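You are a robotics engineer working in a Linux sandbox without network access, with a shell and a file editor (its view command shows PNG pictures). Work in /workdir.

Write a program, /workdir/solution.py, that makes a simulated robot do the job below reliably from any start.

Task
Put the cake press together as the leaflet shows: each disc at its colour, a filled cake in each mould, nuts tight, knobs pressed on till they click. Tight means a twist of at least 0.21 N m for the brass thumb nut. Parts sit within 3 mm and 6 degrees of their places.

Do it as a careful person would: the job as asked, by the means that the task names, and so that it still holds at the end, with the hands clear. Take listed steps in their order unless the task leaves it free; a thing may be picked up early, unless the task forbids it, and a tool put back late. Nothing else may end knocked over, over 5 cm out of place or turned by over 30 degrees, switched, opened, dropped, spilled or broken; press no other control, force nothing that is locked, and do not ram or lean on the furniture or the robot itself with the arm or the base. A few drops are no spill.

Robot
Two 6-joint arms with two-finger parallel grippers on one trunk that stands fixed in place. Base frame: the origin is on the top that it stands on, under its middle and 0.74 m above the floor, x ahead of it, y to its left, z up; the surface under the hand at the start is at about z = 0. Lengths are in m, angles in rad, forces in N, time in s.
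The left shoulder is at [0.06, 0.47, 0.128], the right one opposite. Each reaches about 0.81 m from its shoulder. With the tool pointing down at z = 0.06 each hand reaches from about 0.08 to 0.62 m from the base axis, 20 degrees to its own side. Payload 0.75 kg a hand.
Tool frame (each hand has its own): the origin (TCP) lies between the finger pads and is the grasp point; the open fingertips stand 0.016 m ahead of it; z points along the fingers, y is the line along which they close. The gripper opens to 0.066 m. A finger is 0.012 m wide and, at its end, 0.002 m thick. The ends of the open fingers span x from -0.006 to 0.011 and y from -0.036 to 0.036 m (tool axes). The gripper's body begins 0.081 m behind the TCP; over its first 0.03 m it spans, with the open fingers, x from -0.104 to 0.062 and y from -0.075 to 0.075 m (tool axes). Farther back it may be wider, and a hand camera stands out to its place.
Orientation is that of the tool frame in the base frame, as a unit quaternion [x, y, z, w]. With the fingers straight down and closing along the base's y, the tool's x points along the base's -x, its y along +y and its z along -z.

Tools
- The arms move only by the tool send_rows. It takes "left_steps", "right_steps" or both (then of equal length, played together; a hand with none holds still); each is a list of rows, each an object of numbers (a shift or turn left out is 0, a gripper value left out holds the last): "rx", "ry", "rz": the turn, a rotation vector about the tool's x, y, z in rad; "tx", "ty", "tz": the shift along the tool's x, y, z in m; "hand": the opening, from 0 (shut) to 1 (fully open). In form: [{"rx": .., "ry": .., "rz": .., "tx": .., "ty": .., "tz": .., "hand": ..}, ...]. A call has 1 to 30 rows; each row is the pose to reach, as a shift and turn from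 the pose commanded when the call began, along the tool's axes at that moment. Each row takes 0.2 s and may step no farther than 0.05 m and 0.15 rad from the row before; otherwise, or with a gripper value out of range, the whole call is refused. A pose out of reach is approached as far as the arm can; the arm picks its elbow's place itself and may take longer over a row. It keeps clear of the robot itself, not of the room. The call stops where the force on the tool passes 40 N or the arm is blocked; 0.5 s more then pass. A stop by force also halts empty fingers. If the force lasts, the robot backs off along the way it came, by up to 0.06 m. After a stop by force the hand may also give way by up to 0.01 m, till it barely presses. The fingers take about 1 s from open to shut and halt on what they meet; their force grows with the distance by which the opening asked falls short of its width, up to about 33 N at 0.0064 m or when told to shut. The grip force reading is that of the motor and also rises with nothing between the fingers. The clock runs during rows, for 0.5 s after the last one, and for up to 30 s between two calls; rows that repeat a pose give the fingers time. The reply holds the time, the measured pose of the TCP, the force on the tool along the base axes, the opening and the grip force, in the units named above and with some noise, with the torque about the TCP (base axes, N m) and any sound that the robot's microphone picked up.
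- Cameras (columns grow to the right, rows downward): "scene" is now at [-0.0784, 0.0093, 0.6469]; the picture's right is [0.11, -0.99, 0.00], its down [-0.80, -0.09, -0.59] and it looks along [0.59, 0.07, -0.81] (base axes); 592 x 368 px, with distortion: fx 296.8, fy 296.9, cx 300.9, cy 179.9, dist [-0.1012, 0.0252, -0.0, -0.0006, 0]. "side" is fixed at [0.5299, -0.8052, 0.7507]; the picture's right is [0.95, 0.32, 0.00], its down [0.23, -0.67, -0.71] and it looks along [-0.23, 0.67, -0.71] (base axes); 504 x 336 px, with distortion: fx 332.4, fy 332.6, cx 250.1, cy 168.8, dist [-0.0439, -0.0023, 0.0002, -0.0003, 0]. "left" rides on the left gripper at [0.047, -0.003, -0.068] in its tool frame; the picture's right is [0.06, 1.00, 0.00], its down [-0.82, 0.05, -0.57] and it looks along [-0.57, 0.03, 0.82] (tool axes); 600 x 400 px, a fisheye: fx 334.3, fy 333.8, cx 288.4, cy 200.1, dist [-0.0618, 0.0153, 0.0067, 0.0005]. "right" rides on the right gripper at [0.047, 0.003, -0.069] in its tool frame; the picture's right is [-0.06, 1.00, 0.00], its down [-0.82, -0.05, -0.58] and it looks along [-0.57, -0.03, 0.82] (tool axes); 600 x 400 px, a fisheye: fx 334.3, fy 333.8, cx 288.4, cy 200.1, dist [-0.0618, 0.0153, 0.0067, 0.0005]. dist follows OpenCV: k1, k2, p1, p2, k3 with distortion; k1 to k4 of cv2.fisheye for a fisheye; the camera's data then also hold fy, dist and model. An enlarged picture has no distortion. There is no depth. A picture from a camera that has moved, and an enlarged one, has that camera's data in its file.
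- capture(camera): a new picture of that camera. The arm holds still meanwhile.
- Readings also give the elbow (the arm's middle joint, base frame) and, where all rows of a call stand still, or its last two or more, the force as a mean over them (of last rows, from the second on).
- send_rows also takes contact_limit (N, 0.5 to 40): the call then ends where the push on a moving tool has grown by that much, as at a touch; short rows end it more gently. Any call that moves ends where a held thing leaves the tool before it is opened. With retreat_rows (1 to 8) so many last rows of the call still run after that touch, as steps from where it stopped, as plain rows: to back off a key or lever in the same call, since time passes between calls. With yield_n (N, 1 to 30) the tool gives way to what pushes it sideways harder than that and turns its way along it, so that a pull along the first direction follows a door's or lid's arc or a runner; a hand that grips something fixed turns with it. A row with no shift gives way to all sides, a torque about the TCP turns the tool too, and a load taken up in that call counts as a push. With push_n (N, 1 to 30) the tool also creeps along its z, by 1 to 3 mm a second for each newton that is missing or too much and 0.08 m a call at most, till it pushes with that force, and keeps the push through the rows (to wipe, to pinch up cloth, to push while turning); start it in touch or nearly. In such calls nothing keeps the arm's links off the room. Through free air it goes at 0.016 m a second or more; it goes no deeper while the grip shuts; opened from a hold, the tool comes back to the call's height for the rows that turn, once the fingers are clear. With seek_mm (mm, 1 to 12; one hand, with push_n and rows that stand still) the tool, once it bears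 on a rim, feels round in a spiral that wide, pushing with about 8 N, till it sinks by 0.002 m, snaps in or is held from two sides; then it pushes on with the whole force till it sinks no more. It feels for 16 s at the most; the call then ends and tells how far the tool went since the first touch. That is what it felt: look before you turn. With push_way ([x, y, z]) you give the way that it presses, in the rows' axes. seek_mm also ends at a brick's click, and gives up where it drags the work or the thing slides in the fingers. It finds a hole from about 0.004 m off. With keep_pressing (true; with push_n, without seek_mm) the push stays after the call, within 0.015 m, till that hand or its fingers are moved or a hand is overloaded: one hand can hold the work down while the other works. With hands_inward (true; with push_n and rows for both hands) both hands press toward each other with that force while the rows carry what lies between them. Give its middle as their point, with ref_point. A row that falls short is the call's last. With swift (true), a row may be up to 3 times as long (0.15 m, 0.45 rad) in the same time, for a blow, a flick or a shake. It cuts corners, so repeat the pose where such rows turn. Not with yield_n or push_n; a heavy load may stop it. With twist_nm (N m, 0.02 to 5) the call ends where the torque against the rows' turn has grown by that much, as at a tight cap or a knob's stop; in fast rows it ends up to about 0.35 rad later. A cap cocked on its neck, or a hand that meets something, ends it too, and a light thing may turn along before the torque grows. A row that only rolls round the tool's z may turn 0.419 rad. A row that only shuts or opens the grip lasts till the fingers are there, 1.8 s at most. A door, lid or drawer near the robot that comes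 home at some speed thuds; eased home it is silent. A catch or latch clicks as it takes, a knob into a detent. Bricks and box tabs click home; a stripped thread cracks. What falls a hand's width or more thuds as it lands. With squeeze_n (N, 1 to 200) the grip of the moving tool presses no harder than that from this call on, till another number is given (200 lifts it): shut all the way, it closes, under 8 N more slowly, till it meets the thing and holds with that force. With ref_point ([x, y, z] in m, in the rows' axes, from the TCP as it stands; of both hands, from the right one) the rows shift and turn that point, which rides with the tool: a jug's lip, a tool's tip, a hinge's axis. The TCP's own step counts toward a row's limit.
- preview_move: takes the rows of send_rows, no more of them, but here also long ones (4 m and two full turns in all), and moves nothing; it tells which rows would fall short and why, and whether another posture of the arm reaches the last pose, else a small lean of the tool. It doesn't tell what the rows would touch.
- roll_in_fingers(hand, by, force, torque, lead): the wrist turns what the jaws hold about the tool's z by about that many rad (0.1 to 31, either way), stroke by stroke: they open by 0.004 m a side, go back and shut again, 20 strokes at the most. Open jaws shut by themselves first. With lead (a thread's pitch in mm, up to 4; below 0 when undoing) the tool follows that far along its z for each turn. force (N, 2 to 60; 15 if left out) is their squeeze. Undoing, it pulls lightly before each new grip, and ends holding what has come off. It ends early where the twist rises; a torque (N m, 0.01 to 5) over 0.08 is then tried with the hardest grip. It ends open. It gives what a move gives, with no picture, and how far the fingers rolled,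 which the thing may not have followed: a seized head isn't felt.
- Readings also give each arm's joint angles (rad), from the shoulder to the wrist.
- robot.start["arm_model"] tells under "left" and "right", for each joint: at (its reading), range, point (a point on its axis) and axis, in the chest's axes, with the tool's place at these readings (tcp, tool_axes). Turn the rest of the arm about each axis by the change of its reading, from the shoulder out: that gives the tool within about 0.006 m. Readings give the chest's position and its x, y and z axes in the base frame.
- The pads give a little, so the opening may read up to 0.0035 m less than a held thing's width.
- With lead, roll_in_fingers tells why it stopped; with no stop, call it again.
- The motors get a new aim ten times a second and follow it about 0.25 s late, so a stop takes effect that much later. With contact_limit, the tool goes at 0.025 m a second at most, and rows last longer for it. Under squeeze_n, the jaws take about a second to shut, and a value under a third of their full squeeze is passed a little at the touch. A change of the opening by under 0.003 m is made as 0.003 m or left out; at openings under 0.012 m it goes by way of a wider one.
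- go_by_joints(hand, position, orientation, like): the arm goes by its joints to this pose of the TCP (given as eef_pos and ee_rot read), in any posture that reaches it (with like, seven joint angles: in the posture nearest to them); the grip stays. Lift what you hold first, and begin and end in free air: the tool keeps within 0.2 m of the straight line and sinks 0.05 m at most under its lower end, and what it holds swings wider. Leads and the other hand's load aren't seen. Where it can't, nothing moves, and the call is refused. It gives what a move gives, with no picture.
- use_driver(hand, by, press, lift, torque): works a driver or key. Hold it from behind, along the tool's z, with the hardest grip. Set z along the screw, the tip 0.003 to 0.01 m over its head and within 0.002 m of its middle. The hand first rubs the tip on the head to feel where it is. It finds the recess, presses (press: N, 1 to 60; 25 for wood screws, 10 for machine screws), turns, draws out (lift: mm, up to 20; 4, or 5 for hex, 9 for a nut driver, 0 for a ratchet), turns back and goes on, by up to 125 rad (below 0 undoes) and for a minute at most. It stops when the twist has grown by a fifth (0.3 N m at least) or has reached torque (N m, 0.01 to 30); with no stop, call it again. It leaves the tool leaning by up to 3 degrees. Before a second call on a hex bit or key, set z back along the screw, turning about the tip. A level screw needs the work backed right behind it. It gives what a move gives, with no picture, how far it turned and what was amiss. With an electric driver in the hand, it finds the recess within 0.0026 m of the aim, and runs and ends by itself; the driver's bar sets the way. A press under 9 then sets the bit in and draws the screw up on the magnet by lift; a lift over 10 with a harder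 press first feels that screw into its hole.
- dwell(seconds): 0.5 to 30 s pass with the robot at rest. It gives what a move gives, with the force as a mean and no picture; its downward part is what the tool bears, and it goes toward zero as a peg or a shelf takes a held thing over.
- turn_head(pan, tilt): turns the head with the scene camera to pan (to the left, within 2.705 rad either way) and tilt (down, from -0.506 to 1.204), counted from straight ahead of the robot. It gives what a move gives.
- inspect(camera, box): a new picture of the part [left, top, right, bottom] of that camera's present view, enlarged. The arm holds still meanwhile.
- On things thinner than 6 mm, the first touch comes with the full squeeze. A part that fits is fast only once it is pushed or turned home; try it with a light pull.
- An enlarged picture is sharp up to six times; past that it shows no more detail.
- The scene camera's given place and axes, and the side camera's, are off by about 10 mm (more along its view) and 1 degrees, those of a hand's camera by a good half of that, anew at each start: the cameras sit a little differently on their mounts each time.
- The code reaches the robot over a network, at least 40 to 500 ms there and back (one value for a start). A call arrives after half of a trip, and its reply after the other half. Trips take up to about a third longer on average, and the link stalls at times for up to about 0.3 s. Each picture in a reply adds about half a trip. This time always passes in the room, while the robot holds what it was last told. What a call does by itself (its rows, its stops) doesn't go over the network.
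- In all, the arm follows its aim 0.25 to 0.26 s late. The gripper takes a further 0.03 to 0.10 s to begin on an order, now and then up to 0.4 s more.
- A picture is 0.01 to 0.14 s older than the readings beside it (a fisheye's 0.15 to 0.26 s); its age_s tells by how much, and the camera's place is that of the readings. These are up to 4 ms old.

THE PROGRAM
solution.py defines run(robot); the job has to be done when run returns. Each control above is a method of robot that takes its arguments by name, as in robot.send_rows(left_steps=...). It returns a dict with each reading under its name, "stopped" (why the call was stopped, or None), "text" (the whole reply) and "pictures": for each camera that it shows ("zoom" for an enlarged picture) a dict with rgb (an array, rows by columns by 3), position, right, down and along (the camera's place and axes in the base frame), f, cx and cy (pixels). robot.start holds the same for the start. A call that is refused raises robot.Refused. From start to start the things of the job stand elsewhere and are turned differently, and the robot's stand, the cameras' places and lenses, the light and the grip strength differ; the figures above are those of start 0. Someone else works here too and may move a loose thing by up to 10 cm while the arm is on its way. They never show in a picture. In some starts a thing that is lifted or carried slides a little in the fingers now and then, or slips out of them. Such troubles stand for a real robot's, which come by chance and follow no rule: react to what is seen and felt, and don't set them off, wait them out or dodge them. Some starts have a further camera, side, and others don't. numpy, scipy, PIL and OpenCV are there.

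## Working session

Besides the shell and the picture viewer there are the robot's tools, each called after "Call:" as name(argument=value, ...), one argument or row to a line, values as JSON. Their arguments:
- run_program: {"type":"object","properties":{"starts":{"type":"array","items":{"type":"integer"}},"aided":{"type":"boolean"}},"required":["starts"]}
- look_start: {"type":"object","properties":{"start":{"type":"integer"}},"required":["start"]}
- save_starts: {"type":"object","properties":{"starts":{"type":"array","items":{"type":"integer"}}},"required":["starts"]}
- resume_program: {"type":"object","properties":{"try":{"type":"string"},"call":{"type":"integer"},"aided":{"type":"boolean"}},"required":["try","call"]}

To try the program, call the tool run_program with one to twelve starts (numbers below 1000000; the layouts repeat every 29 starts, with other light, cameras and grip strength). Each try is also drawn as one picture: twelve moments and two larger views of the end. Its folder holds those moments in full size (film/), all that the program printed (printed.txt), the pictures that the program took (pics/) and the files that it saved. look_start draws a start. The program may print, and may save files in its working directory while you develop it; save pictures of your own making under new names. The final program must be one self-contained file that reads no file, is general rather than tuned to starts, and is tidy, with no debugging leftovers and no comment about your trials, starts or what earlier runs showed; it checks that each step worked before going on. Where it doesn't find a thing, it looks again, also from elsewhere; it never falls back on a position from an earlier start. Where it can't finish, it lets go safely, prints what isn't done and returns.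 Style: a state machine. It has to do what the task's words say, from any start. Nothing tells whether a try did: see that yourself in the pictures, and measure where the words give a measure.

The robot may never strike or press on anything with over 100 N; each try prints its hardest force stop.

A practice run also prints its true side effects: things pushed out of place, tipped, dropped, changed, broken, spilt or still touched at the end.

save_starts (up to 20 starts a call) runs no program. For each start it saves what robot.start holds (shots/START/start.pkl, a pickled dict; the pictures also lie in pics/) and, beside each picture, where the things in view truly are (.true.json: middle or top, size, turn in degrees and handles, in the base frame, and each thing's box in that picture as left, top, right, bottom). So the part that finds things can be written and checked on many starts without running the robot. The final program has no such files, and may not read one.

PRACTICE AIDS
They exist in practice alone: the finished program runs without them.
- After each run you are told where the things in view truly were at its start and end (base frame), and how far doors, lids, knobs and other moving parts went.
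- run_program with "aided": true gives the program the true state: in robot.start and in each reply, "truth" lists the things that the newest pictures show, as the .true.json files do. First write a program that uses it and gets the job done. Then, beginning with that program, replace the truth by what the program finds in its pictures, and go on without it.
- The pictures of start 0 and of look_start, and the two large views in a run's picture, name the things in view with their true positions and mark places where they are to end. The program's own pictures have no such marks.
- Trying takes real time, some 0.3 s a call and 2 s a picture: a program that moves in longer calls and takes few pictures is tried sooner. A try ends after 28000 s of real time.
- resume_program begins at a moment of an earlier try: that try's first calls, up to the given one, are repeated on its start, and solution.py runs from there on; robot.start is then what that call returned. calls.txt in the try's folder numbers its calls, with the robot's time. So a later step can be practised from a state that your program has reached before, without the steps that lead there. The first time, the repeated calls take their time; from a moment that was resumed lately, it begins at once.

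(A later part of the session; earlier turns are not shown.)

```bash
cd /workdir; cat src/00_head.py src/10_geometry.py src/20_shapes.py src/25_parts.py src/30_vision.py
```

```text
"""Assembles the cake press with two arms."""

import itertools
from collections import Counter
from contextlib import suppress
from dataclasses import dataclass, replace
from enum import Enum
from functools import cache, partial

import cv2
import numpy as np
from scipy.optimize import least_squares
from scipy.spatial.transform import Rotation
# ---------------------------------------------------------------------------
# Rigid motions
# ---------------------------------------------------------------------------

MM = 0.001
DEG = np.pi / 180
UP = np.array([0.0, 0.0, 1.0])


def rotation(vector):
    """The rotation matrix of a rotation vector."""
    return cv2.Rodrigues(np.asarray(vector, float))[0]


def rotation_vector(matrix):
    return Rotation.from_matrix(matrix).as_rotvec()


def pose(matrix=None, place=None):
    result = np.eye(4)
    if matrix is not None:
        result[:3, :3] = matrix
    if place is not None:
        result[:3, 3] = place
    return result


def upright(x, y, z=0.0, yaw=0.0):
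    return pose(rotation([0, 0, yaw]), [x, y, z])


def inverse(frame):
    return pose(frame[:3, :3].T, -frame[:3, :3].T @ frame[:3, 3])


def apply(frame, points):
    return np.asarray(points, float) @ frame[:3, :3].T + frame[:3, 3]


def shifted(frame, shift):
    return pose(frame[:3, :3], frame[:3, 3] + shift)


def nudged(frame, twist):
    """The frame shifted by twist[:3] and turned about its own origin by twist[3:]."""
    return pose(rotation(twist[3:]) @ frame[:3, :3], frame[:3, 3] + twist[:3])


def difference(frame, reference):
    """The twist that nudges the reference into the frame."""
    turn = rotation_vector(frame[:3, :3] @ reference[:3, :3].T)
    return np.r_[frame[:3, 3] - reference[:3, 3], turn]


def length(vectors):
    return np.linalg.norm(vectors, axis=-1)


def unit(vectors):
    vectors = np.asarray(vectors, float)
    return vectors / np.maximum(length(vectors)[..., None], 1e-12)


def wrapped(angle):
    return (angle + np.pi) % (2 * np.pi) - np.pi


def yaw_of(frame):
    return float(np.arctan2(frame[1, 0], frame[0, 0]))


def lean_of(frame):
    """The angle between the frame's z axis and the vertical."""
    return float(np.arccos(np.clip(frame[2, 2], -1, 1)))


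# ---------------------------------------------------------------------------
# Shapes of the parts
# ---------------------------------------------------------------------------

class Shape:
    """A part as the edges that a camera sees of it and the solids that it fills.

    Sizes are given in millimetres, in a frame whose origin is the middle of the underside.
    """

    def __init__(self, spacing=2.0):
        self.spacing = spacing
        self.points = np.zeros((0, 3))
        self.tangents = np.zeros((0, 3))
        self.walls = []
        self.bulges = []
        self.cylinders = []
        self.boxes = []

    def _add(self, points, tangents):
        self.points = np.vstack([self.points, points * MM])
        self.tangents = np.vstack([self.tangents, tangents])
        return self

    def circle(self, radius, z, at=(0, 0)):
        count = max(12, int(2 * np.pi * radius / self.spacing))
        angle = np.arange(count) * 2 * np.pi / count
        cos, sin = np.cos(angle), np.sin(angle)
        points = np.c_[at[0] + radius * cos, at[1] + radius * sin, np.full(count, z)]
        return self._add(points, np.c_[-sin, cos, np.zeros(count)])

    def line(self, start, end, spacing=None):
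        start, end = np.array(start, float), np.array(end, float)
        count = max(2, int(length(end - start) / (spacing or self.spacing)) - 1)
        share = (np.arange(count)[:, None] + 1) / (count + 1)
        return self._add(start + share * (end - start), np.tile(unit(end - start), (count, 1)))

    def rectangle(self, xs, ys, z, spacing=None):
        corners = [(xs[0], ys[0], z), (xs[1], ys[0], z), (xs[1], ys[1], z), (xs[0], ys[1], z)]
        for index in range(4):
            self.line(corners[index - 1], corners[index], spacing)
        return self

    def cylinder(self, radius, low, high, at=(0, 0), bore=0.0, outlined=True):
        self.cylinders.append(np.array([at[0], at[1], radius, low, high, bore]) * MM)
        if outlined:
            self.walls.append(np.array([at[0], at[1], radius, low, high]) * MM)
        return self

    def bulge(self, radius, z, rounding):
        """A wall that is widest at the height z and rounds off above and below."""
        self.bulges.append(np.array([radius - rounding, z, rounding]) * MM)
        return self

    def box(self, xs, ys, zs):
        self.boxes.append(np.array([xs, ys, zs], float).T * MM)
        return self

    def outline(self, eye):
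        """Points on the edges and silhouettes seen from the eye, and the tangents there."""
        points, tangents = [self.points], [self.tangents]
        for x, y, radius, low, high in self.walls:
            distance = np.hypot(eye[0] - x, eye[1] - y)
            if distance < 1.2 * radius:
                continue
            count = max(1, int((high - low) / (self.spacing * MM)) - 1)
            heights = low + (np.arange(count) + 1) / (count + 1) * (high - low)
            for side in (-1, 1):
                angle = np.arctan2(eye[1] - y, eye[0] - x) + side * np.arccos(radius / distance)
                foot = [x + radius * np.cos(angle), y + radius * np.sin(angle), 0]
                points.append(foot + heights[:, None] * UP)
                tangents.append(np.tile(side * UP, (count, 1)))
        points, tangents = np.vstack(points), np.vstack(tangents)
        seen = ~self.hides(eye, points, -0.15 * MM)
        points, tangents = points[seen], tangents[seen]
        for core, z, rounding in self.bulges:
            angle = np.arange(0, 2 * np.pi, self.spacing * MM / (core + rounding))
            outward = np.c_[np.cos(angle), np.sin(angle), 0 * angle]
            away, above = outward @ eye - core, eye[2] - z
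            slope = (np.arctan2(above, away) - np.arccos(rounding / np.hypot(away, above)))[:, None]
            rim = outward * (core + rounding * np.cos(slope)) + UP * (z + rounding * np.sin(slope))
            points = np.vstack([points, rim])
            tangents = np.vstack([tangents, unit(np.roll(rim, -1, 0) - np.roll(rim, 1, 0))])
        return points, tangents

    def hides(self, eye, points, margin):
        """Which points the solids, grown by the margin, hide from the eye."""
        way = points - eye
        way[np.abs(way) < 1e-9] = 1e-9
        hidden = np.zeros(len(points), bool)
        skin = 0.15 * MM
        for x, y, radius, low, high, bore in self.cylinders:
            ends = (np.array([[low + skin], [high - skin]]) - eye[2]) / way[:, 2]
            enter, leave = circle_crossings(eye[:2] - (x, y), way[:, :2], radius + margin)
            enter = np.maximum(np.maximum(enter, ends.min(0)), 0)
            leave = np.minimum(np.minimum(leave, ends.max(0)), 1)
            inside = enter < leave
            if bore:
                first, last = circle_crossings(eye[:2] - (x, y), way[:, :2], bore - margin)
                inside &= (enter < first) | (leave > last)
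            hidden |= inside
        for box in self.boxes:
            grown = box + np.array([[-1], [1]]) * [margin, margin, -skin]
            ends = (grown[:, None] - eye) / way
            hidden |= np.maximum(ends.min(0).max(1), 0) < np.minimum(ends.max(0).min(1), 1)
        return hidden

    def bounds(self):
        """The lowest and the highest corner of a box round the solids."""
        corners = [corner for box in self.boxes for corner in box]
        for x, y, radius, low, high, _ in self.cylinders:
            corners += [(x - radius, y - radius, low), (x + radius, y + radius, high)]
        return np.min(corners, 0), np.max(corners, 0)

    def distance(self, points):
        """How far each point is from the solids, counting bores as filled."""
        nearest = np.full(points.shape[:-1], np.inf)
        for x, y, radius, low, high, _ in self.cylinders:
            across = np.hypot(points[..., 0] - x, points[..., 1] - y) - radius
            along = np.maximum(low - points[..., 2], points[..., 2] - high)
            outside = np.hypot(np.maximum(across, 0), np.maximum(along, 0))
            nearest = np.minimum(nearest, outside + np.minimum(np.maximum(across, along), 0))
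        for box in self.boxes:
            excess = np.maximum(box[0] - points, points - box[1])
            outside = length(np.maximum(excess, 0))
            nearest = np.minimum(nearest, outside + np.minimum(excess.max(-1), 0))
        return nearest


def circle_crossings(start, ways, radius):
    """Where lines from one start enter and leave a circle about the origin."""
    square = (ways ** 2).sum(1)
    middle = -(ways @ start) / square
    half = np.sqrt(np.maximum(middle ** 2 - (start @ start - radius ** 2) / square, 0))
    return middle - half, middle + half




STATIONS = (82, 0, -82)
POSTS = (138, -138)
MARK_X = -43
SHOULDERS = {"left": (60, 470), "right": (60, -470)}


def plate_shape():
    shape = Shape().box((-55.9, 42.1), (-158.1, 158.1), (0, 15.8)).box((-13, 13), (-180, 180), (0, 9))
    for z in (1.4, 15.1):
        shape.rectangle((-55.3, 41.4), (-157.5, 157.5), z, spacing=3)
    for y in STATIONS:
        shape.rectangle((MARK_X - 8, MARK_X + 8.1), (y - 22, y + 22), 16.4)
        shape.cylinder(4.8, 16, 20, (0, y)).cylinder(3.15, 16, 22.3, (0, y), outlined=False)
        shape.circle(4.8, 20, (0, y)).circle(3.15, 22.3, (0, y))
    for y in POSTS:
        shape.cylinder(9, 16, 102.1, (0, y)).cylinder(3.8, 102.1, 124, (0, y))
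        shape.circle(9, 16.3, (0, y)).circle(9, 102.1, (0, y)).circle(3, 125, (0, y))
    return shape


def bar_shape():
    shape = Shape().box((-16, 16), (-155, 155), (0, 12))
    for z in (0, 12):
        shape.rectangle((-16, 16), (-155, 155), z, spacing=3)
    for y in STATIONS + POSTS:
        shape.circle(7.05 if y in STATIONS else 4.7, 12, (0, y))
    return shape


def tray_shape():
    shape = Shape().box((-128, 128), (-55, 55), (0, 4))
    for side in (-1, 1):
        shape.box(sorted((side * 116, side * 128)), (-55, 55), (0, 12))
        shape.box((-128, 128), sorted((side * 44, side * 55)), (0, 12))
    return shape


def stand_shape():
    """The fixed parts of the robot: the feet of the arms and the pole of the head."""
    shape = Shape().cylinder(50, 0, 55, outlined=False).box((-35, 40), (-35, 35), (0, 110))
    for z in range(100, 600, 50):
        shape.cylinder(32, z, z + 50, (34 - 0.35 * z, 0), outlined=False)
    for x, y in SHOULDERS.values():
        inward = -np.sign(y)
        shape.cylinder(101, 0, 10, (x, y), outlined=False).cylinder(72, 0, 85, (x, y), outlined=False)
        shape.cylinder(60, 0, 165, (x, y), outlined=False).box((x - 200, x), (y - 55, y + 55), (0, 80))
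        shape.line((x - 42, y + inward * 101.3, 0), (x + 42, y + inward * 101.3, 0))
        shape.line((x - 42, y + inward * 101.3, 0), (x - 88, y + inward * 55.3, 0))
        shape.line((x + 42, y + inward * 101.3, 0), (x + 101.3, y + inward * 42, 0))
        shape.line((x + 101.5, y - 42, 10), (x + 101.5, y + 42, 10))
    return shape


PLATE = plate_shape()
STAND = stand_shape()
TRAY = tray_shape()
TRAY_FLOOR = 0.004
LEAFLET = Shape().box((-3, 100), (-215, 215), (0, 300))
LEAFLET_LEAN = 33 * DEG
WALL = Shape().box((750, 900), (-900, 900), (0, 900))
TABLE = np.array([[-0.075, -0.64], [0.74, 0.64]])
WOOD = np.array([0.75, 0.60, 0.40])


@dataclass(frozen=True, eq=False)
class Kind:
    """A kind of part: what it looks like, how it is held and where it goes (m)."""

    name: str
    shape: Shape
    places: tuple   # along the plate, in mm
    ring: tuple     # radius and height of its clearest circle
    width: float    # between the fingers
    hold: float     # height of the fingertips over its underside
    seat: float     # height of its underside when in place
    entry: float    # height of its underside where it meets what it fits onto
    mass: float
    fall: float = 0.0    # how far over its seat the fingers have to let go
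    perch: float = 0.0   # how far over its seat it rests till it is screwed or pressed home

    @property
    def height(self):
        return self.shape.bounds()[1][2]


DISC = Kind("disc", Shape().cylinder(25.6, 1.2, 11.7).cylinder(23.8, 11.7, 14, outlined=False)
            .circle(25.6, 1.2).circle(25.6, 11.7).circle(23.8, 14),
            STATIONS, (0.0255, 0.012), width=0.0512, hold=0.004, seat=0.016, entry=0.0225, mass=0.03)
MOULD = Kind("mould", Shape().cylinder(28.9, 0, 50, bore=26.55)
             .circle(28.9, 0).circle(26.55, 0).circle(28.9, 50).circle(26.55, 50),
             STATIONS, (0.028, 0.05), width=0.0578, hold=0.032, seat=0.016, entry=0.03, mass=0.08)
CAKE = Kind("cake", Shape().cylinder(24, 0, 25, outlined=False).bulge(23.9, 12.3, 12.3),
            STATIONS, (0.026, 0.013), width=0.048, hold=0.008, seat=0.03, entry=0.066, mass=0.04, fall=0.034)
PLUNGER = Kind("plunger", Shape().cylinder(25.6, 0.5, 11.7).cylinder(5.95, 11.7, 101)
               .cylinder(3.85, 101, 110).cylinder(2, 110, 114, outlined=False)
               .circle(25.6, 0.5).circle(25.6, 11.7).circle(5.95, 11.7).circle(5.95, 101),
               STATIONS, (0.0256, 0.0117), width=0.0119, hold=0.06, seat=0.056, entry=0.066, mass=0.06)
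BAR = Kind("bar", bar_shape(),
           (0,), (0.007, 0.012), width=0.032, hold=0.003, seat=0.102, entry=0.17, mass=0.25)
NUT = Kind("nut", Shape(1.5).cylinder(14.3, 7.8, 18.1).cylinder(9, 0, 7.8)
           .circle(14.3, 7.8).circle(14.3, 18.1).circle(4.3, 18.1),
           POSTS, (0.0143, 0.018), width=0.029, hold=0.007, seat=0.114, entry=0.125, mass=0.04, perch=0.0075)
KNOB = Kind("knob", Shape(1.5).cylinder(15.9, 10.8, 19.8).cylinder(14, 19.8, 25, outlined=False)
            .cylinder(9, 0, 10.8, outlined=False).circle(15.9, 10.8).circle(15.9, 19.8).circle(14, 25),
            STATIONS, (0.0165, 0.018), width=0.032, hold=0.01, seat=0.157, entry=0.17, mass=0.02, perch=0.002)
KINDS = (DISC, MOULD, CAKE, PLUNGER, BAR, NUT, KNOB)


@dataclass(eq=False)
class Thing:
    """A shape at a pose in the room."""

    shape: Shape
    frame: np.ndarray
    kind: Kind = None
    colour: np.ndarray = None
    match: float = 0.0   # the share of its outline that a picture bore out

    @property
    def place(self):
        return self.frame[:3, 3]

    def moved(self, motion):
        return replace(self, frame=motion @ self.frame)

    def distance(self, points):
        return self.shape.distance(apply(inverse(self.frame), points))
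# ---------------------------------------------------------------------------
# Pictures, and fitting shapes to the edges in them
# ---------------------------------------------------------------------------

class View:
    """A picture with its lens, the pose given for its camera and the best estimate of that pose."""

    def __init__(self, picture, blur=0.7):
        self.rgb = cv2.GaussianBlur(np.asarray(picture["rgb"], np.float32), (0, 0), blur)
        self.size = np.array(self.rgb.shape[1::-1])
        self.focal = np.array([picture["f"], picture.get("fy", picture["f"])])
        self.centre = np.array([picture["cx"], picture["cy"]])
        self.model = picture.get("model")
        self.dist = np.array(picture.get("dist", np.zeros(5)), float)
        axes = np.array([picture["right"], picture["down"], picture["along"]]).T
        self.given = pose(Rotation.from_matrix(axes).as_matrix(), picture["position"])
        self.camera = self.given
        self.gain = np.ones(3)
        self.blocked = np.zeros(self.rgb.shape[:2], bool)
        self._directions = {}

    def pixels(self, points):
        """Where points of the camera's frame lie in the picture."""
        x, y, z = np.moveaxis(points, -1, 0)
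        k = self.dist
        if self.model == "fisheye":
            radius = np.maximum(np.hypot(x, y), 1e-12)
            angle = np.minimum(np.arctan2(radius, z), 1.5)
            scale = angle * np.polyval([k[3], k[2], k[1], k[0], 1], angle ** 2) / radius
            x, y = x * scale, y * scale
        else:
            x, y = x / np.maximum(z, 1e-3), y / np.maximum(z, 1e-3)
            if self.model:
                square = np.minimum(x * x + y * y, 4.0)
                scale = np.polyval([k[4], k[1], k[0], 1], square)
                x, y = (x * scale + 2 * k[2] * x * y + k[3] * (square + 2 * x * x),
                        y * scale + 2 * k[3] * x * y + k[2] * (square + 2 * y * y))
        return np.stack([x, y], -1) * self.focal + self.centre

    def project(self, points):
        """Where points of the room lie in the picture."""
        return self.pixels(apply(inverse(self.camera), points))

    def rays(self, pixels):
        """The directions, in the camera's frame, in which pixels look."""
        flat = (np.asarray(pixels, float).reshape(-1, 2) - self.centre) / self.focal
        if self.model == "fisheye":
            radius = angle = length(flat)
            for _ in range(8):
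                angle = radius / np.polyval([*self.dist[::-1], 1], angle ** 2)
            return np.c_[unit(flat) * np.sin(angle)[:, None], np.cos(angle)]
        if self.model:
            flat = cv2.undistortPointsIter(flat[:, None], np.eye(3), self.dist, None, None,
                                           (cv2.TERM_CRITERIA_COUNT, 30, 0))[:, 0]
        return unit(np.c_[flat, np.ones(len(flat))])

    def on_level(self, pixels, height):
        """The points of the room at that height which the pixels show."""
        rays, eye = self.rays(pixels) @ self.camera[:3, :3].T, self.camera[:3, 3]
        return eye + rays * (height - eye[2]) / rays[:, 2:]

    def shows(self, pixels, border=3):
        """Which pixels are in the picture and not covered by the robot."""
        inside = ((pixels > border) & (pixels < self.size - 1 - border)).all(-1)
        spots = np.clip(np.round(pixels), 0, self.size - 1).astype(int)
        return inside & ~self.blocked[spots[..., 1], spots[..., 0]]

    def directions(self, blur):
        if blur not in self._directions:
            field = edge_directions(self.rgb)
            field[self.blocked] = 0
            self._directions[blur] = cv2.GaussianBlur(field, (0, 0), blur)
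        return self._directions[blur]

    def edges_near(self, pixels, normals, reach):
        """For each pixel, the offset along its normal to the best edge, and that edge's weight."""
        steps = np.arange(-np.ceil(reach) - 1, np.ceil(reach) + 1.1, 0.5)
        line = pixels[:, None] + steps[:, None] * normals[:, None]
        aside = (normals[:, ::-1] * (1, -1))[:, None]
        left, middle, right = (sample(self.rgb, line + side * aside) for side in (-1, 0, 1))
        profile = (left + middle + right) / 3
        across = length(profile[:, 2:] - profile[:, :-2])
        along = length(right - left)[:, 2:-2] / 2
        before, peak, after = across[:, :-2], across[:, 1:-1], across[:, 2:]
        steps = steps[2:-2]
        is_edge = (peak >= before) & (peak > after) & (peak > 2.5) & (along < 0.6 * peak)
        merit = is_edge * np.sqrt(peak) * np.exp(-(steps / reach) ** 2)
        best = np.arange(len(pixels)), merit.argmax(1)
        bend = np.minimum(before[best] - 2 * peak[best] + after[best], -1e-6)
        offset = steps[best[1]] + np.clip(0.25 * (before[best] - after[best]) / bend, -0.5, 0.5)
        return offset, is_edge[best] * peak[best] ** 2 / (peak[best] ** 2 + 36)


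def sample(image, pixels):
    """The image's values at a two-dimensional array of pixels."""
    return cv2.remap(image, pixels.astype(np.float32), None, cv2.INTER_LINEAR)


def edge_directions(rgb, faint=4.0):
    """Cosine and sine of twice the direction across the edge at each pixel; small where faint."""
    dx = cv2.Sobel(rgb, cv2.CV_32F, 1, 0, scale=1 / 8)
    dy = cv2.Sobel(rgb, cv2.CV_32F, 0, 1, scale=1 / 8)
    xx, yy, xy = (dx * dx).sum(-1), (dy * dy).sum(-1), (dx * dy).sum(-1)
    return np.dstack([xx - yy, 2 * xy]) / (xx + yy + faint ** 2)[..., None]


class Outline:
    """The edges of a shape in one view; placing maps the unknowns to its pose before the camera."""

    def __init__(self, view, points, tangents, placing):
        self.view, self.points, self.tangents, self.placing = view, points, tangents, placing

    def thinned(self, count):
        step = max(1, len(self.points) // count)
        return Outline(self.view, self.points[::step], self.tangents[::step], self.placing)

    def pixels(self, unknowns):
        return self.view.pixels(apply(self.placing(unknowns), self.points))

    def drawn(self, unknowns):
        """The outline's pixels and its normals there."""
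        frame = self.placing(unknowns)
        pixels = self.view.pixels(apply(frame, self.points))
        ahead = self.view.pixels(apply(frame, self.points + 1e-5 * self.tangents))
        return pixels, unit(ahead - pixels)[:, ::-1] * (1, -1)

    def likeness(self, trials, blur):
        """How well the outline runs along edges of the picture, for each trial of the unknowns."""
        scores = []
        ends = np.stack([self.points, self.points + 1e-5 * self.tangents])[:, None]
        for batch in np.array_split(trials, len(trials) // 500 + 1):
            frames = np.array([self.placing(trial) for trial in batch])
            pixels, ahead = self.view.pixels(ends @ frames[:, :3, :3].transpose(0, 2, 1)
                                             + frames[:, None, :3, 3])
            x, y = np.moveaxis(ahead - pixels, -1, 0)
            cos, sin = np.moveaxis(sample(self.view.directions(blur), pixels), -1, 0)
            scores.append((((y * y - x * x) * cos - 2 * x * y * sin) / (x * x + y * y + 1e-18)).sum(1))
        return np.concatenate(scores)

    def promising(self, trials, blur, count):
        """The trials that look most like the picture, each well apart from the better ones."""
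        chosen = []
        for trial in trials[np.argsort(-self.likeness(trials, blur))[:40 * count]]:
            if len(chosen) < count and all(length(self.pixels(trial) - self.pixels(other)).mean() > 2 * blur
                                           for other in chosen):
                chosen.append(trial)
        return chosen

    def matched(self, unknowns, within=1.2):
        """Which of the outline's points have an edge of the picture at them."""
        offset, weight = self.view.edges_near(*self.drawn(unknowns), 2 * within)
        return (np.abs(offset) < within) & (weight > 0.2)


def fit(outlines, start, spread, reaches):
    """Draws the outlines onto the edges near them, searching less far in each round.

    spread holds the standard deviations of the unknowns about zero.
    Returns the unknowns and their covariance.
    """
    unknowns = np.array(start, float)
    prior = np.diag(np.asarray(spread, float) ** -2.0)
    information = prior
    outlines = [outline for outline in outlines if len(outline.points)]
    for reach in reaches if outlines else ():
        slopes, offsets, weights = [], [], []
        for outline in outlines:
            pixels, normals = outline.drawn(unknowns)
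            offset, weight = outline.view.edges_near(pixels, normals, reach)
            moved = [outline.pixels(unknowns + step) for step in 1e-6 * np.eye(len(unknowns))]
            slopes.append(((np.array(moved) - pixels) * normals).sum(-1).T / 1e-6)
            offsets.append(offset)
            weights.append(weight * outline.view.shows(pixels))
        slopes, offsets, weights = np.vstack(slopes), np.hstack(offsets), np.hstack(weights)
        step = np.zeros(len(unknowns))
        for scale in np.array([1.0, 0.6, 0.4, 0.3, 0.3]) * reach:
            trust = weights / (1 + ((offsets - slopes @ step) / scale) ** 2) ** 2
            weighted = slopes.T * trust / max(1.0, reach / 2) ** 2
            information = weighted @ slopes + prior
            step = np.linalg.solve(information, weighted @ offsets - prior @ unknowns)
        unknowns += step
    return unknowns, np.linalg.inv(information)
```

```bash
cd /workdir; cat src/35_measure.py src/40_arm.py
```

```text
def visible_edges(thing, view, others):
    """The thing's edges, in the room's frame, that the view shows past the other things."""
    eye = view.camera[:3, 3]
    points, tangents = thing.shape.outline(apply(inverse(thing.frame), eye))
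    points, tangents = apply(thing.frame, points), tangents @ thing.frame[:3, :3].T
    seen = view.shows(view.project(points))
    for other in others:
        if other is not thing and seen.any():
            back = inverse(other.frame)
            seen[seen] = ~other.shape.hides(apply(back, eye), apply(back, points[seen]), 1.5 * MM)
    return np.hstack([points, tangents])[seen]


def span(limit, step):
    return np.arange(-round(limit / step), round(limit / step) + 1) * step


def twists(**spans):
    """All twists that combine the given values of x, y, z, rx, ry and rz."""
    values = [spans.get(name, (0,)) for name in ("x", "y", "z", "rx", "ry", "rz")]
    return np.array(list(itertools.product(*values)), float)


def register(things, view, pivot, spread, others=(), trials=None, blur=2.0, tries=1):
    """The motion that brings the things to where the view shows them.

    They may shift along and turn about the pivot's axes, each by about its spread. The fit
    begins with the trial twists that look most like the picture. Returns the motion, the
    share of the outline that the picture bears out, and the twist's covariance.
    """
    others = [other for other in others if other not in things]
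    spread = np.maximum(spread, 1e-7)
    before, back = inverse(view.camera) @ pivot, inverse(pivot)

    def motion(twist):
        return pivot @ nudged(np.eye(4), twist) @ back

    def outline_at(twist):
        moved = [thing.moved(motion(twist)) for thing in things]
        edges = np.vstack([visible_edges(thing, view, moved + others) for thing in moved])
        undo = back @ inverse(motion(twist))
        return Outline(view, apply(undo, edges[:, :3]), edges[:, 3:] @ undo[:3, :3].T,
                       lambda unknowns: before @ nudged(np.eye(4), unknowns))

    starts = [np.zeros(6)]
    if trials is not None:
        outline = outline_at(starts[0]).thinned(200)
        if len(outline.points):
            starts = outline.promising(trials, blur, tries)
    best = np.eye(4), 0.0, np.diag(spread ** 2)
    for twist in starts:
        for reaches in ((2.5 * blur, 2 * blur, 1.5 * blur, 3), (3, 2, 2, 1.5)):
            outline = outline_at(twist)
            twist, covariance = fit([outline], twist, spread, reaches)
        if len(outline.points) >= 12:
            match = outline.matched(twist).sum() / (len(outline.points) + 6)
            if match > best[1]:
                best = motion(twist), match, covariance
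    return best


def measure(thing, view, spread, others=(), axes=None, **search):
    """The thing where the view shows it; it turns about its own origin."""
    motion, match, _ = register([thing], view, pose(axes, thing.place), spread, others, **search)
    return replace(thing.moved(motion), match=match)


def colour_at(view, points):
    """The median colour at points of the room, with the table's wood as the measure."""
    pixels = view.project(np.reshape(points, (1, -1, 3)))
    return np.median(sample(view.rgb, pixels)[0], 0) * view.gain


def hue_gap(colour, other):
    """The angle between two colours, whatever their brightness."""
    return float(np.arccos(np.clip(unit(np.add(colour, 0.02)) @ unit(np.add(other, 0.02)), -1, 1)))


def colour_of(part, view):
    radius, height = (0.018, 0.012) if part.kind is BAR else part.kind.ring
    return colour_at(view, apply(part.frame, Shape().circle(0.65 * radius / MM, height / MM).points))


def colour_suits(kind, colour):
    """Whether a part of this kind can have that colour."""
    bright = colour.max()
    return {DISC: bright > 0.25 and colour.min() < 0.7 * bright and hue_gap(colour, WOOD) > 0.15,
            MOULD: 0.1 < bright < 0.75 and hue_gap(colour, WOOD) < 0.2,
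            CAKE: bright > 0.5 and hue_gap(colour, (0.97, 0.88, 0.57)) < 0.08,
            PLUNGER: bright > 0.65 and hue_gap(colour, (1, 0.95, 0.86)) < 0.1,
            BAR: bright > 0.35 and hue_gap(colour, (1, 0.96, 0.9)) < 0.12,
            NUT: bright > 0.25 and hue_gap(colour, (0.8, 0.67, 0.27)) < 0.2,
            KNOB: bright < 0.45 and hue_gap(colour, (1, 0.95, 0.88)) < 0.15}[kind]


def from_above(views):
    """The table as views from one eye show it, redrawn at a millimetre a pixel."""
    eye = views[0].camera[:3, 3]
    low, high = TABLE[0] - 0.03, TABLE[1] + 0.05
    xs, ys = (np.arange(high[axis], low[axis], -MM) for axis in (0, 1))
    grid = np.dstack([*np.meshgrid(xs, ys, indexing="ij"), np.zeros((len(xs), len(ys)))])
    rgb, depth = np.zeros(grid.shape, np.float32), np.zeros(grid.shape[:2])
    for view in views:
        pixels = view.project(grid)
        inside = np.minimum(pixels, view.size - 1 - pixels).min(-1) * view.shows(pixels, 1)
        better = inside > depth
        rgb[better], depth[better] = sample(view.rgb, pixels)[better], inside[better]
    plan = View({"rgb": rgb, "f": eye[2] / MM, "position": eye,
                 "cx": (high[1] - eye[1]) / MM, "cy": (high[0] - eye[0]) / MM,
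                 "right": (0, -1, 0), "down": (-1, 0, 0), "along": (0, 0, -1)}, blur=0.3)
    plan.blocked = cv2.dilate(np.uint8(depth <= 0), np.ones((5, 5))) > 0
    colours = rgb[~plan.blocked][::17]
    warm = colours[colours[:, 0] > 1.2 * colours[:, 2] + 10]
    plan.gain = WOOD / np.median(warm if len(warm) else colours, 0)
    return plan


def ring_centres(plan, radius, height, count):
    """Where the table from above looks most like a circle of that radius and height."""
    eye = plan.camera[:3, 3]
    size = radius / MM * eye[2] / (eye[2] - height)
    x, y = np.meshgrid(*[span(size + 6, 1)] * 2)
    band = np.exp(-0.5 * ((np.hypot(x, y) - size) / 2) ** 2)
    angle = 2 * np.arctan2(y, x)
    score = sum(cv2.filter2D(plan.directions(1.0)[..., index], -1, band * wave(angle))
                for index, wave in enumerate((np.cos, np.sin)))
    rows, columns = np.nonzero((score == cv2.dilate(score, np.ones((7, 7)))) & (score > 0))
    best = np.argsort(-score[rows, columns])[:count]
    return plan.on_level(np.c_[columns[best], rows[best]], height)


def on_table(places, margin=0.0):
    places = np.asarray(places)[..., :2]
    return ((TABLE[0] + margin < places) & (places < TABLE[1] - margin)).all(-1)


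def find_upright(plan, kind, fixtures):
    """What looks like parts of a kind that stand on the table or the tray."""
    radius, height = kind.ring
    floor = TRAY_FLOOR if kind is CAKE else 0.0
    trials = twists(x=span(0.008, 0.002), y=span(0.008, 0.002))
    if kind is BAR:
        trials = twists(rz=span(np.pi / 2, 0.5 * DEG))
    found = []
    for x, y, _ in ring_centres(plan, radius, floor + height, 200):
        part = Thing(kind.shape, upright(x, y, floor), kind)
        known = any(other.match > 0.7 and other.distance(part.place + 0.006 * UP) < 0 for other in found)
        if not known and on_table(part.place) and colour_suits(kind, colour_of(part, plan)):
            part = measure(part, plan, (0.01, 0.01, 0, 0, 0, 3 * (kind is BAR)), fixtures, trials=trials, tries=3)
            part.colour = colour_of(part, plan)
            if part.match > 0.45 and colour_suits(kind, part.colour):
                found.append(part)
    return found
# ---------------------------------------------------------------------------
# The arms
# ---------------------------------------------------------------------------

UPPER_ARM = np.array([0.05955, 0.0, 0.3])
FOREARM = 0.3
HAND = 0.1997
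REACH = 0.598
JOINT_LOW = np.array([-3.0, -1.75, 0.4, -3.0, 0.25, -2.98])
JOINT_HIGH = np.array([3.0, 1.19, 3.05, 3.0, 2.1, 2.98])
SIDEWAYS = np.array([0.0, 1.0, 0.0])
JOINT_AXES = np.array([UP, SIDEWAYS, SIDEWAYS, UP, SIDEWAYS, UP])
LINKS = np.array([0 * UP, UPPER_ARM, FOREARM * UP, 0 * UP, 0 * UP, HAND * UP])
STIFFNESS = np.array([43.0, 265.0, 227.0, 78.0, 37.0, 10.4])       # N m for each rad off the aim
SOFTNESS = np.array([8.0, 2.8, 1.4, 8.0, 7.0, 20.0]) * 1e-3        # rad of sag for each N m of weight
PLAY = np.array([2.2, 11.0, 7.0, 2.2, 3.0, 4.5]) * 1e-3            # rad lost to friction
PLAY_UNDER_LOAD = np.array([0.0, 1.2, 0.0, 0.0, 0.0, 0.0]) * 1e-3  # more rad for each N m
DROOP = np.array([0.0, 2.0, 0.0, 0.0, 0.0, 0.0]) * 1e-3             # rad beyond the softness
FULL_OPENING = 0.066
LEAST_TURN = np.array([0.5, 0.8, 0.8, 1.2, 1.2, 2.0]) * 1e-3        # rad worth a push
ROW_KEYS = ("tx", "ty", "tz", "rx", "ry", "rz")


def turns_about(axis, angles):
    """The rotation matrices about one axis for an array of angles."""
    cross = np.cross(np.eye(3), axis)
    angles = np.asarray(angles)[..., None, None]
    return np.eye(3) + np.sin(angles) * cross + (1 - np.cos(angles)) * (cross @ cross)


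def joint_frames(joints):
    """The frames of the six joints and of the tool, from the shoulder, for one posture or many."""
    joints = np.asarray(joints)
    frames = np.tile(np.eye(4), (*joints.shape[:-1], 7, 1, 1))
    turn = np.eye(3)
    for index, (axis, link) in enumerate(zip(JOINT_AXES, LINKS)):
        turn = turn @ turns_about(axis, joints[..., index])
        frames[..., index, :3, :3] = frames[..., index + 1, :3, :3] = turn
        frames[..., index + 1, :3, 3] = frames[..., index, :3, 3] + turn @ link
    return frames


def joints_at(tool):
    """The joint angles, elbow up, for one or many poses of the tool from the shoulder."""
    x, y, z = np.moveaxis(tool[..., :3, 3] - HAND * tool[..., :3, 2], -1, 0)
    upper, crook = length(UPPER_ARM), np.arctan2(UPPER_ARM[0], UPPER_ARM[2])
    bend = np.arccos(np.clip((x * x + y * y + z * z - upper ** 2 - FOREARM ** 2) / (2 * upper * FOREARM), -1, 1))
    raised = np.arctan2(FOREARM * np.sin(bend), upper + FOREARM * np.cos(bend))
    waist, shoulder, elbow = np.arctan2(y, x), np.arctan2(np.hypot(x, y), z) - raised - crook, bend + crook
    rest = turns_about(SIDEWAYS, -shoulder - elbow) @ turns_about(UP, -waist) @ tool[..., :3, :3]
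    return np.stack([waist, shoulder, elbow, np.arctan2(rest[..., 1, 2], rest[..., 0, 2]),
                     np.arccos(np.clip(rest[..., 2, 2], -1, 1)), np.arctan2(rest[..., 2, 1], -rest[..., 2, 0])], -1)


def gravity_torques(joints, load):
    """What the links' weight and a load at the tool (kg) ask of each joint."""
    frames = joint_frames(joints)
    places = frames[:, :3, 3]
    axes = np.einsum("nij,nj->ni", frames[:6, :3, :3], JOINT_AXES)
    masses = ((0.8, 0.7 * places[2], 2),
              (0.74, places[2] + 0.63 * (places[4] - places[2]), 3),
              (0.9, apply(frames[6], [-0.012, 0, -0.1]), 6),
              (load, places[6], 6))
    torques = np.zeros(6)
    for mass, centre, count in masses:
        torques[:count] -= 9.81 * mass * np.cross(axes, centre - places[:6])[:count, 2]
    return torques




class Setback(Exception):
    """A step did not have the result it should."""


def finger_edges(opening):
    """The edges of both fingers as the hand's camera sees them, in the tool's frame."""
    shape = Shape(1.0)
    corners = np.array([(18.5, 24.8, -36), (8.3, 1.9, 15.6), (8.3, 0, 15.8), (-1.7, 0, 15.8), (-20.6, 5.3, -37)])
    for side in (-1, 1):
        finger = (corners + (0, opening / MM / 2, 0)) * (1, side, 1)
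        for start, end in zip(finger, finger[1:]):
            shape.line(start, end)
    return shape


class Geometry:
    """Where an arm's tool and camera truly are for given readings, learnt from pictures.

    The errors are those of the camera's mount, the joints' zeros, their give under load
    and the shoulder's pose, six numbers each.
    """

    SPREAD = np.repeat([0.008, 0.012, 0.04, 0.04, 0.001, 0.003, 0.002, 0.003], 3)
    NOISE = np.repeat([0.0005, 0.002], 3)

    def __init__(self, shoulder, mount):
        self.shoulder, self.given_mount = shoulder, mount
        self.errors, self.expected = np.zeros(24), np.zeros(24)
        self.certainty = np.diag(1 / self.SPREAD)
        self.sightings = []

    @property
    def mount(self):
        return self.given_mount @ nudged(np.eye(4), self.errors[:6])

    @property
    def base(self):
        return nudged(self.shoulder, self.errors[18:])

    def slack(self, joints, load):
        return self.errors[6:12] + self.errors[12:18] * gravity_torques(joints, load)

    def tool_at(self, joints, load):
        return self.base @ joint_frames(joints + self.slack(joints, load))[6]

    def readings_for(self, joints, load):
        return joints - self.slack(joints, load)

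    def learn_mount(self, pictures):
        """Finds the camera's mount from pictures of the fingers, each with their opening."""
        def placing(twist):
            return inverse(self.given_mount @ nudged(np.eye(4), twist))

        shapes = [(view, finger_edges(opening)) for view, opening in pictures]
        outlines = [Outline(view, shape.points, shape.tangents, placing) for view, shape in shapes]
        shifts = span(0.016, 0.001)
        trials = twists(x=shifts, y=shifts, z=span(0.03, 0.003))
        score = sum(outline.thinned(80).likeness(trials, 3) for outline in outlines)
        twist, covariance = fit(outlines, trials[score.argmax()], self.SPREAD[:6], (8, 6, 5, 4, 3, 2, 2, 2))
        if np.mean([outline.matched(twist).mean() for outline in outlines]) < 0.5:
            raise Setback("the fingers were not found in the hand's picture")
        self.errors[:6] = self.expected[:6] = twist
        self.certainty[:6, :6] = whitening(covariance + np.diag((self.NOISE / 10) ** 2))

    def learn(self, joints, camera, covariance):
        """Takes in one more measured pose of the camera."""
        self.sightings.append((joints, camera, whitening(covariance + np.diag(self.NOISE ** 2))))

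        def misfit(errors):
            self.errors = errors
            gaps = [weight @ difference(inverse(seen) @ self.tool_at(read, 0) @ self.mount, np.eye(4))
                    for read, seen, weight in self.sightings]
            return np.concatenate(gaps + [self.certainty @ (errors - self.expected)])

        self.errors = least_squares(misfit, self.errors, x_scale=self.SPREAD, max_nfev=6).x


def whitening(covariance):
    return np.linalg.inv(np.linalg.cholesky(covariance))


class Arm:
    """One arm. Its aims allow for sag and friction; its poses and joints are the true ones."""

    def __init__(self, robot, hand):
        self.robot, self.hand = robot, hand
        self.side = np.sign(SHOULDERS[hand][1])
        self.shoulder = upright(*np.array(SHOULDERS[hand]) * MM, 0.128)
        self.held = None      # a part, with its pose in the tool's frame
        self.command = None   # the pose last commanded, from the shoulder
        self.drift = np.eye(4)
        self.read(robot.start)
        given = View(robot.start["pictures"][hand]).given
        self.geometry = Geometry(self.shoulder, inverse(self.shoulder @ self.read_pose) @ given)

    def read(self, reply):
        matrix = Rotation.from_quat(reply[self.hand + "_ee_rot"]).as_matrix()
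        self.read_pose = inverse(self.shoulder) @ pose(matrix, reply[self.hand + "_eef_pos"])
        self.readings = joints_at(self.read_pose)
        self.opening = reply[self.hand + "_gripper_width"]
        return reply

    @property
    def load(self):
        return self.held.kind.mass if self.held else 0.0

    @property
    def joints(self):
        return self.readings + self.geometry.slack(self.readings, self.load)

    @property
    def base(self):
        return self.drift @ self.geometry.base

    @property
    def limits(self):
        return np.array([JOINT_LOW, JOINT_HIGH]) + self.geometry.errors[6:12]

    @property
    def tool(self):
        return self.base @ joint_frames(self.joints)[6]

    def joints_for(self, tool):
        return joints_at(inverse(self.base) @ tool)

    def aim(self, joints, sense):
        """The command that brings the joints there as they turn in the given senses."""
        readings = self.geometry.readings_for(joints, self.load)
        torques = gravity_torques(readings, self.load)
        play = PLAY + PLAY_UNDER_LOAD * np.abs(torques)
        return joint_frames(readings - DROOP - SOFTNESS * torques + sense * play)[6]

    def relax(self):
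        """Commands the arm to stay where it is without pressing on anything."""
        aim = self.aim(self.joints, 0)
        goal = self.shoulder @ aim
        self.read(self.robot.go_by_joints(hand=self.hand, position=goal[:3, 3].tolist(),
                                          orientation=Rotation.from_matrix(goal[:3, :3]).as_quat().tolist()))
        self.command = aim

    def send(self, aims, opening=None, **options):
        """Sends one row for each aim; an aim of None holds the command."""
        if self.command is None:
            self.relax()
        rows = []
        for aim in aims:
            step = np.eye(4) if aim is None else inverse(self.command) @ aim
            rows.append(dict(zip(ROW_KEYS, difference(step, np.eye(4)).tolist())))
            if opening is not None:
                rows[-1]["hand"] = float(np.clip(opening / FULL_OPENING, 0, 1))
        reply = self.read(self.robot.send_rows(**{self.hand + "_steps": rows}, **options))
        if reply["stopped"] or "push_n" in options or "out of reach" in reply["text"]:
            self.command = None
        elif aims[-1] is not None:
            self.command = aims[-1]
        return reply

    def follow(self, path):
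        """Moves smoothly through joint angles that lie close together."""
        path = np.vstack([self.joints, np.clip(path, *self.limits)])
        tools = joint_frames(path)[:, 6]
        steps = np.array([difference(after, before) for before, after in zip(tools, tools[1:])])
        turns = np.abs(np.diff(path, axis=0))
        times = np.r_[0, np.cumsum(np.maximum.reduce([length(steps[:, :3]) / 0.022, length(steps[:, 3:]) / 0.075,
                                                      turns.max(1) / 0.075]) + 1e-9)]
        count = int(max(times[-1], 20 * np.sqrt(min(turns.sum(0).max(), 1)))) + 1
        if count > 28:
            half = np.searchsorted(times, times[-1] / 2)
            self.follow(path[1:half + 1])
            self.follow(path[half + 1:])
            return
        share = np.linspace(0, 1, count + 1)
        rows = np.array([np.interp(share ** 2 * (3 - 2 * share) * times[-1], times, angles) for angles in path.T]).T
        senses = np.sign(np.diff(rows, axis=0)) * (turns.sum(0) > LEAST_TURN)
        aims = [self.aim(joints, sense) for joints, sense in zip(rows[1:], senses)]
        reply = self.send(aims + [aims[-1], self.aim(rows[-1], 0)], swift=True)
        if reply["stopped"]:
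            raise Setback(f"the {self.hand} arm was stopped: {reply['stopped']}")

    def move_straight(self, goal):
        start = self.tool
        way = difference(goal, start)
        way[3:] *= np.abs(way[3:]) > 0.004
        count = int(max(length(way[:3]) / 0.01, length(way[3:]) / 0.03)) + 1
        self.follow([self.joints_for(nudged(start, way * (step + 1) / count)) for step in range(count)])

    def settle(self, goal, tolerance, tries=5):
        """Moves to the goal again and again till the tool is that close beside it."""
        for _ in range(tries):
            error = difference(goal, self.tool)
            if length(error[:2]) < tolerance and abs(error[2]) < tolerance + 0.6 * MM and length(error[3:]) < 0.012:
                return
            self.move_straight(goal)

    def bear_down(self, tool, force):
        """Pushes straight down from that pose of the tool with about that force."""
        joints = self.joints_for(tool)
        torques = gravity_torques(joints, force / 9.81) - gravity_torques(joints, 0)
        return self.send([self.aim(joints + torques / STIFFNESS, np.clip(torques, -1, 1))] * 3)

    def sink_till_touch(self, depth=0.3):
        """Lets the tool sink under a light push till it rests on something, or by the depth."""
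        start, sunk = self.tool, 0.0
        while sunk < depth:
            self.bear_down(shifted(start, -sunk * UP), 3)
            before, sunk = sunk, start[2, 3] - self.tool[2, 3]
            if sunk < before + MM:
                return

    def roll(self, angle, step, sink=0.0, **options):
        """Turns the last joint by the angle, a step in each row, while the tool sinks."""
        joints, count = self.joints, int(abs(angle) / step) + 1
        turns = self.joints_for(shifted(self.tool, -sink * UP)) - joints
        turns[5] = angle
        sense = np.sign(turns) * (np.abs(turns) > LEAST_TURN)
        return self.send([self.aim(joints + turns * (row + 1) / count, sense) for row in range(count)],
                         swift=True, **options)

    def open(self, opening):
        self.send([None] * 2, opening, squeeze_n=200)

    def shut(self, force):
        self.send([None] * 4, 0.0, squeeze_n=force)

    def grips(self, width):
        return 0.75 * width - 0.002 < self.opening < width + 0.002

    def capture(self):
        return View(self.robot.capture(camera=self.hand)["pictures"][self.hand])

    def look(self):
        """A picture from the hand, with its true pose and the fingers masked."""
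        view = self.capture()
        view.camera = self.tool @ self.geometry.mount
        points = finger_edges(self.opening).points
        mask = np.zeros(view.blocked.shape, np.uint8)
        for side in (-1, 1):
            finger = points[side * points[:, 1] > 0]
            root = [(x, side * (self.opening / 2 + y), -0.055) for x in (-0.029, 0.027) for y in (0.005, 0.03)]
            pixels = view.project(apply(self.tool, np.vstack([finger, root])))
            cv2.fillConvexPoly(mask, cv2.convexHull(np.int32(pixels)), 1)
        view.blocked = cv2.dilate(mask, np.ones((11, 11))) > 0
        return view
```

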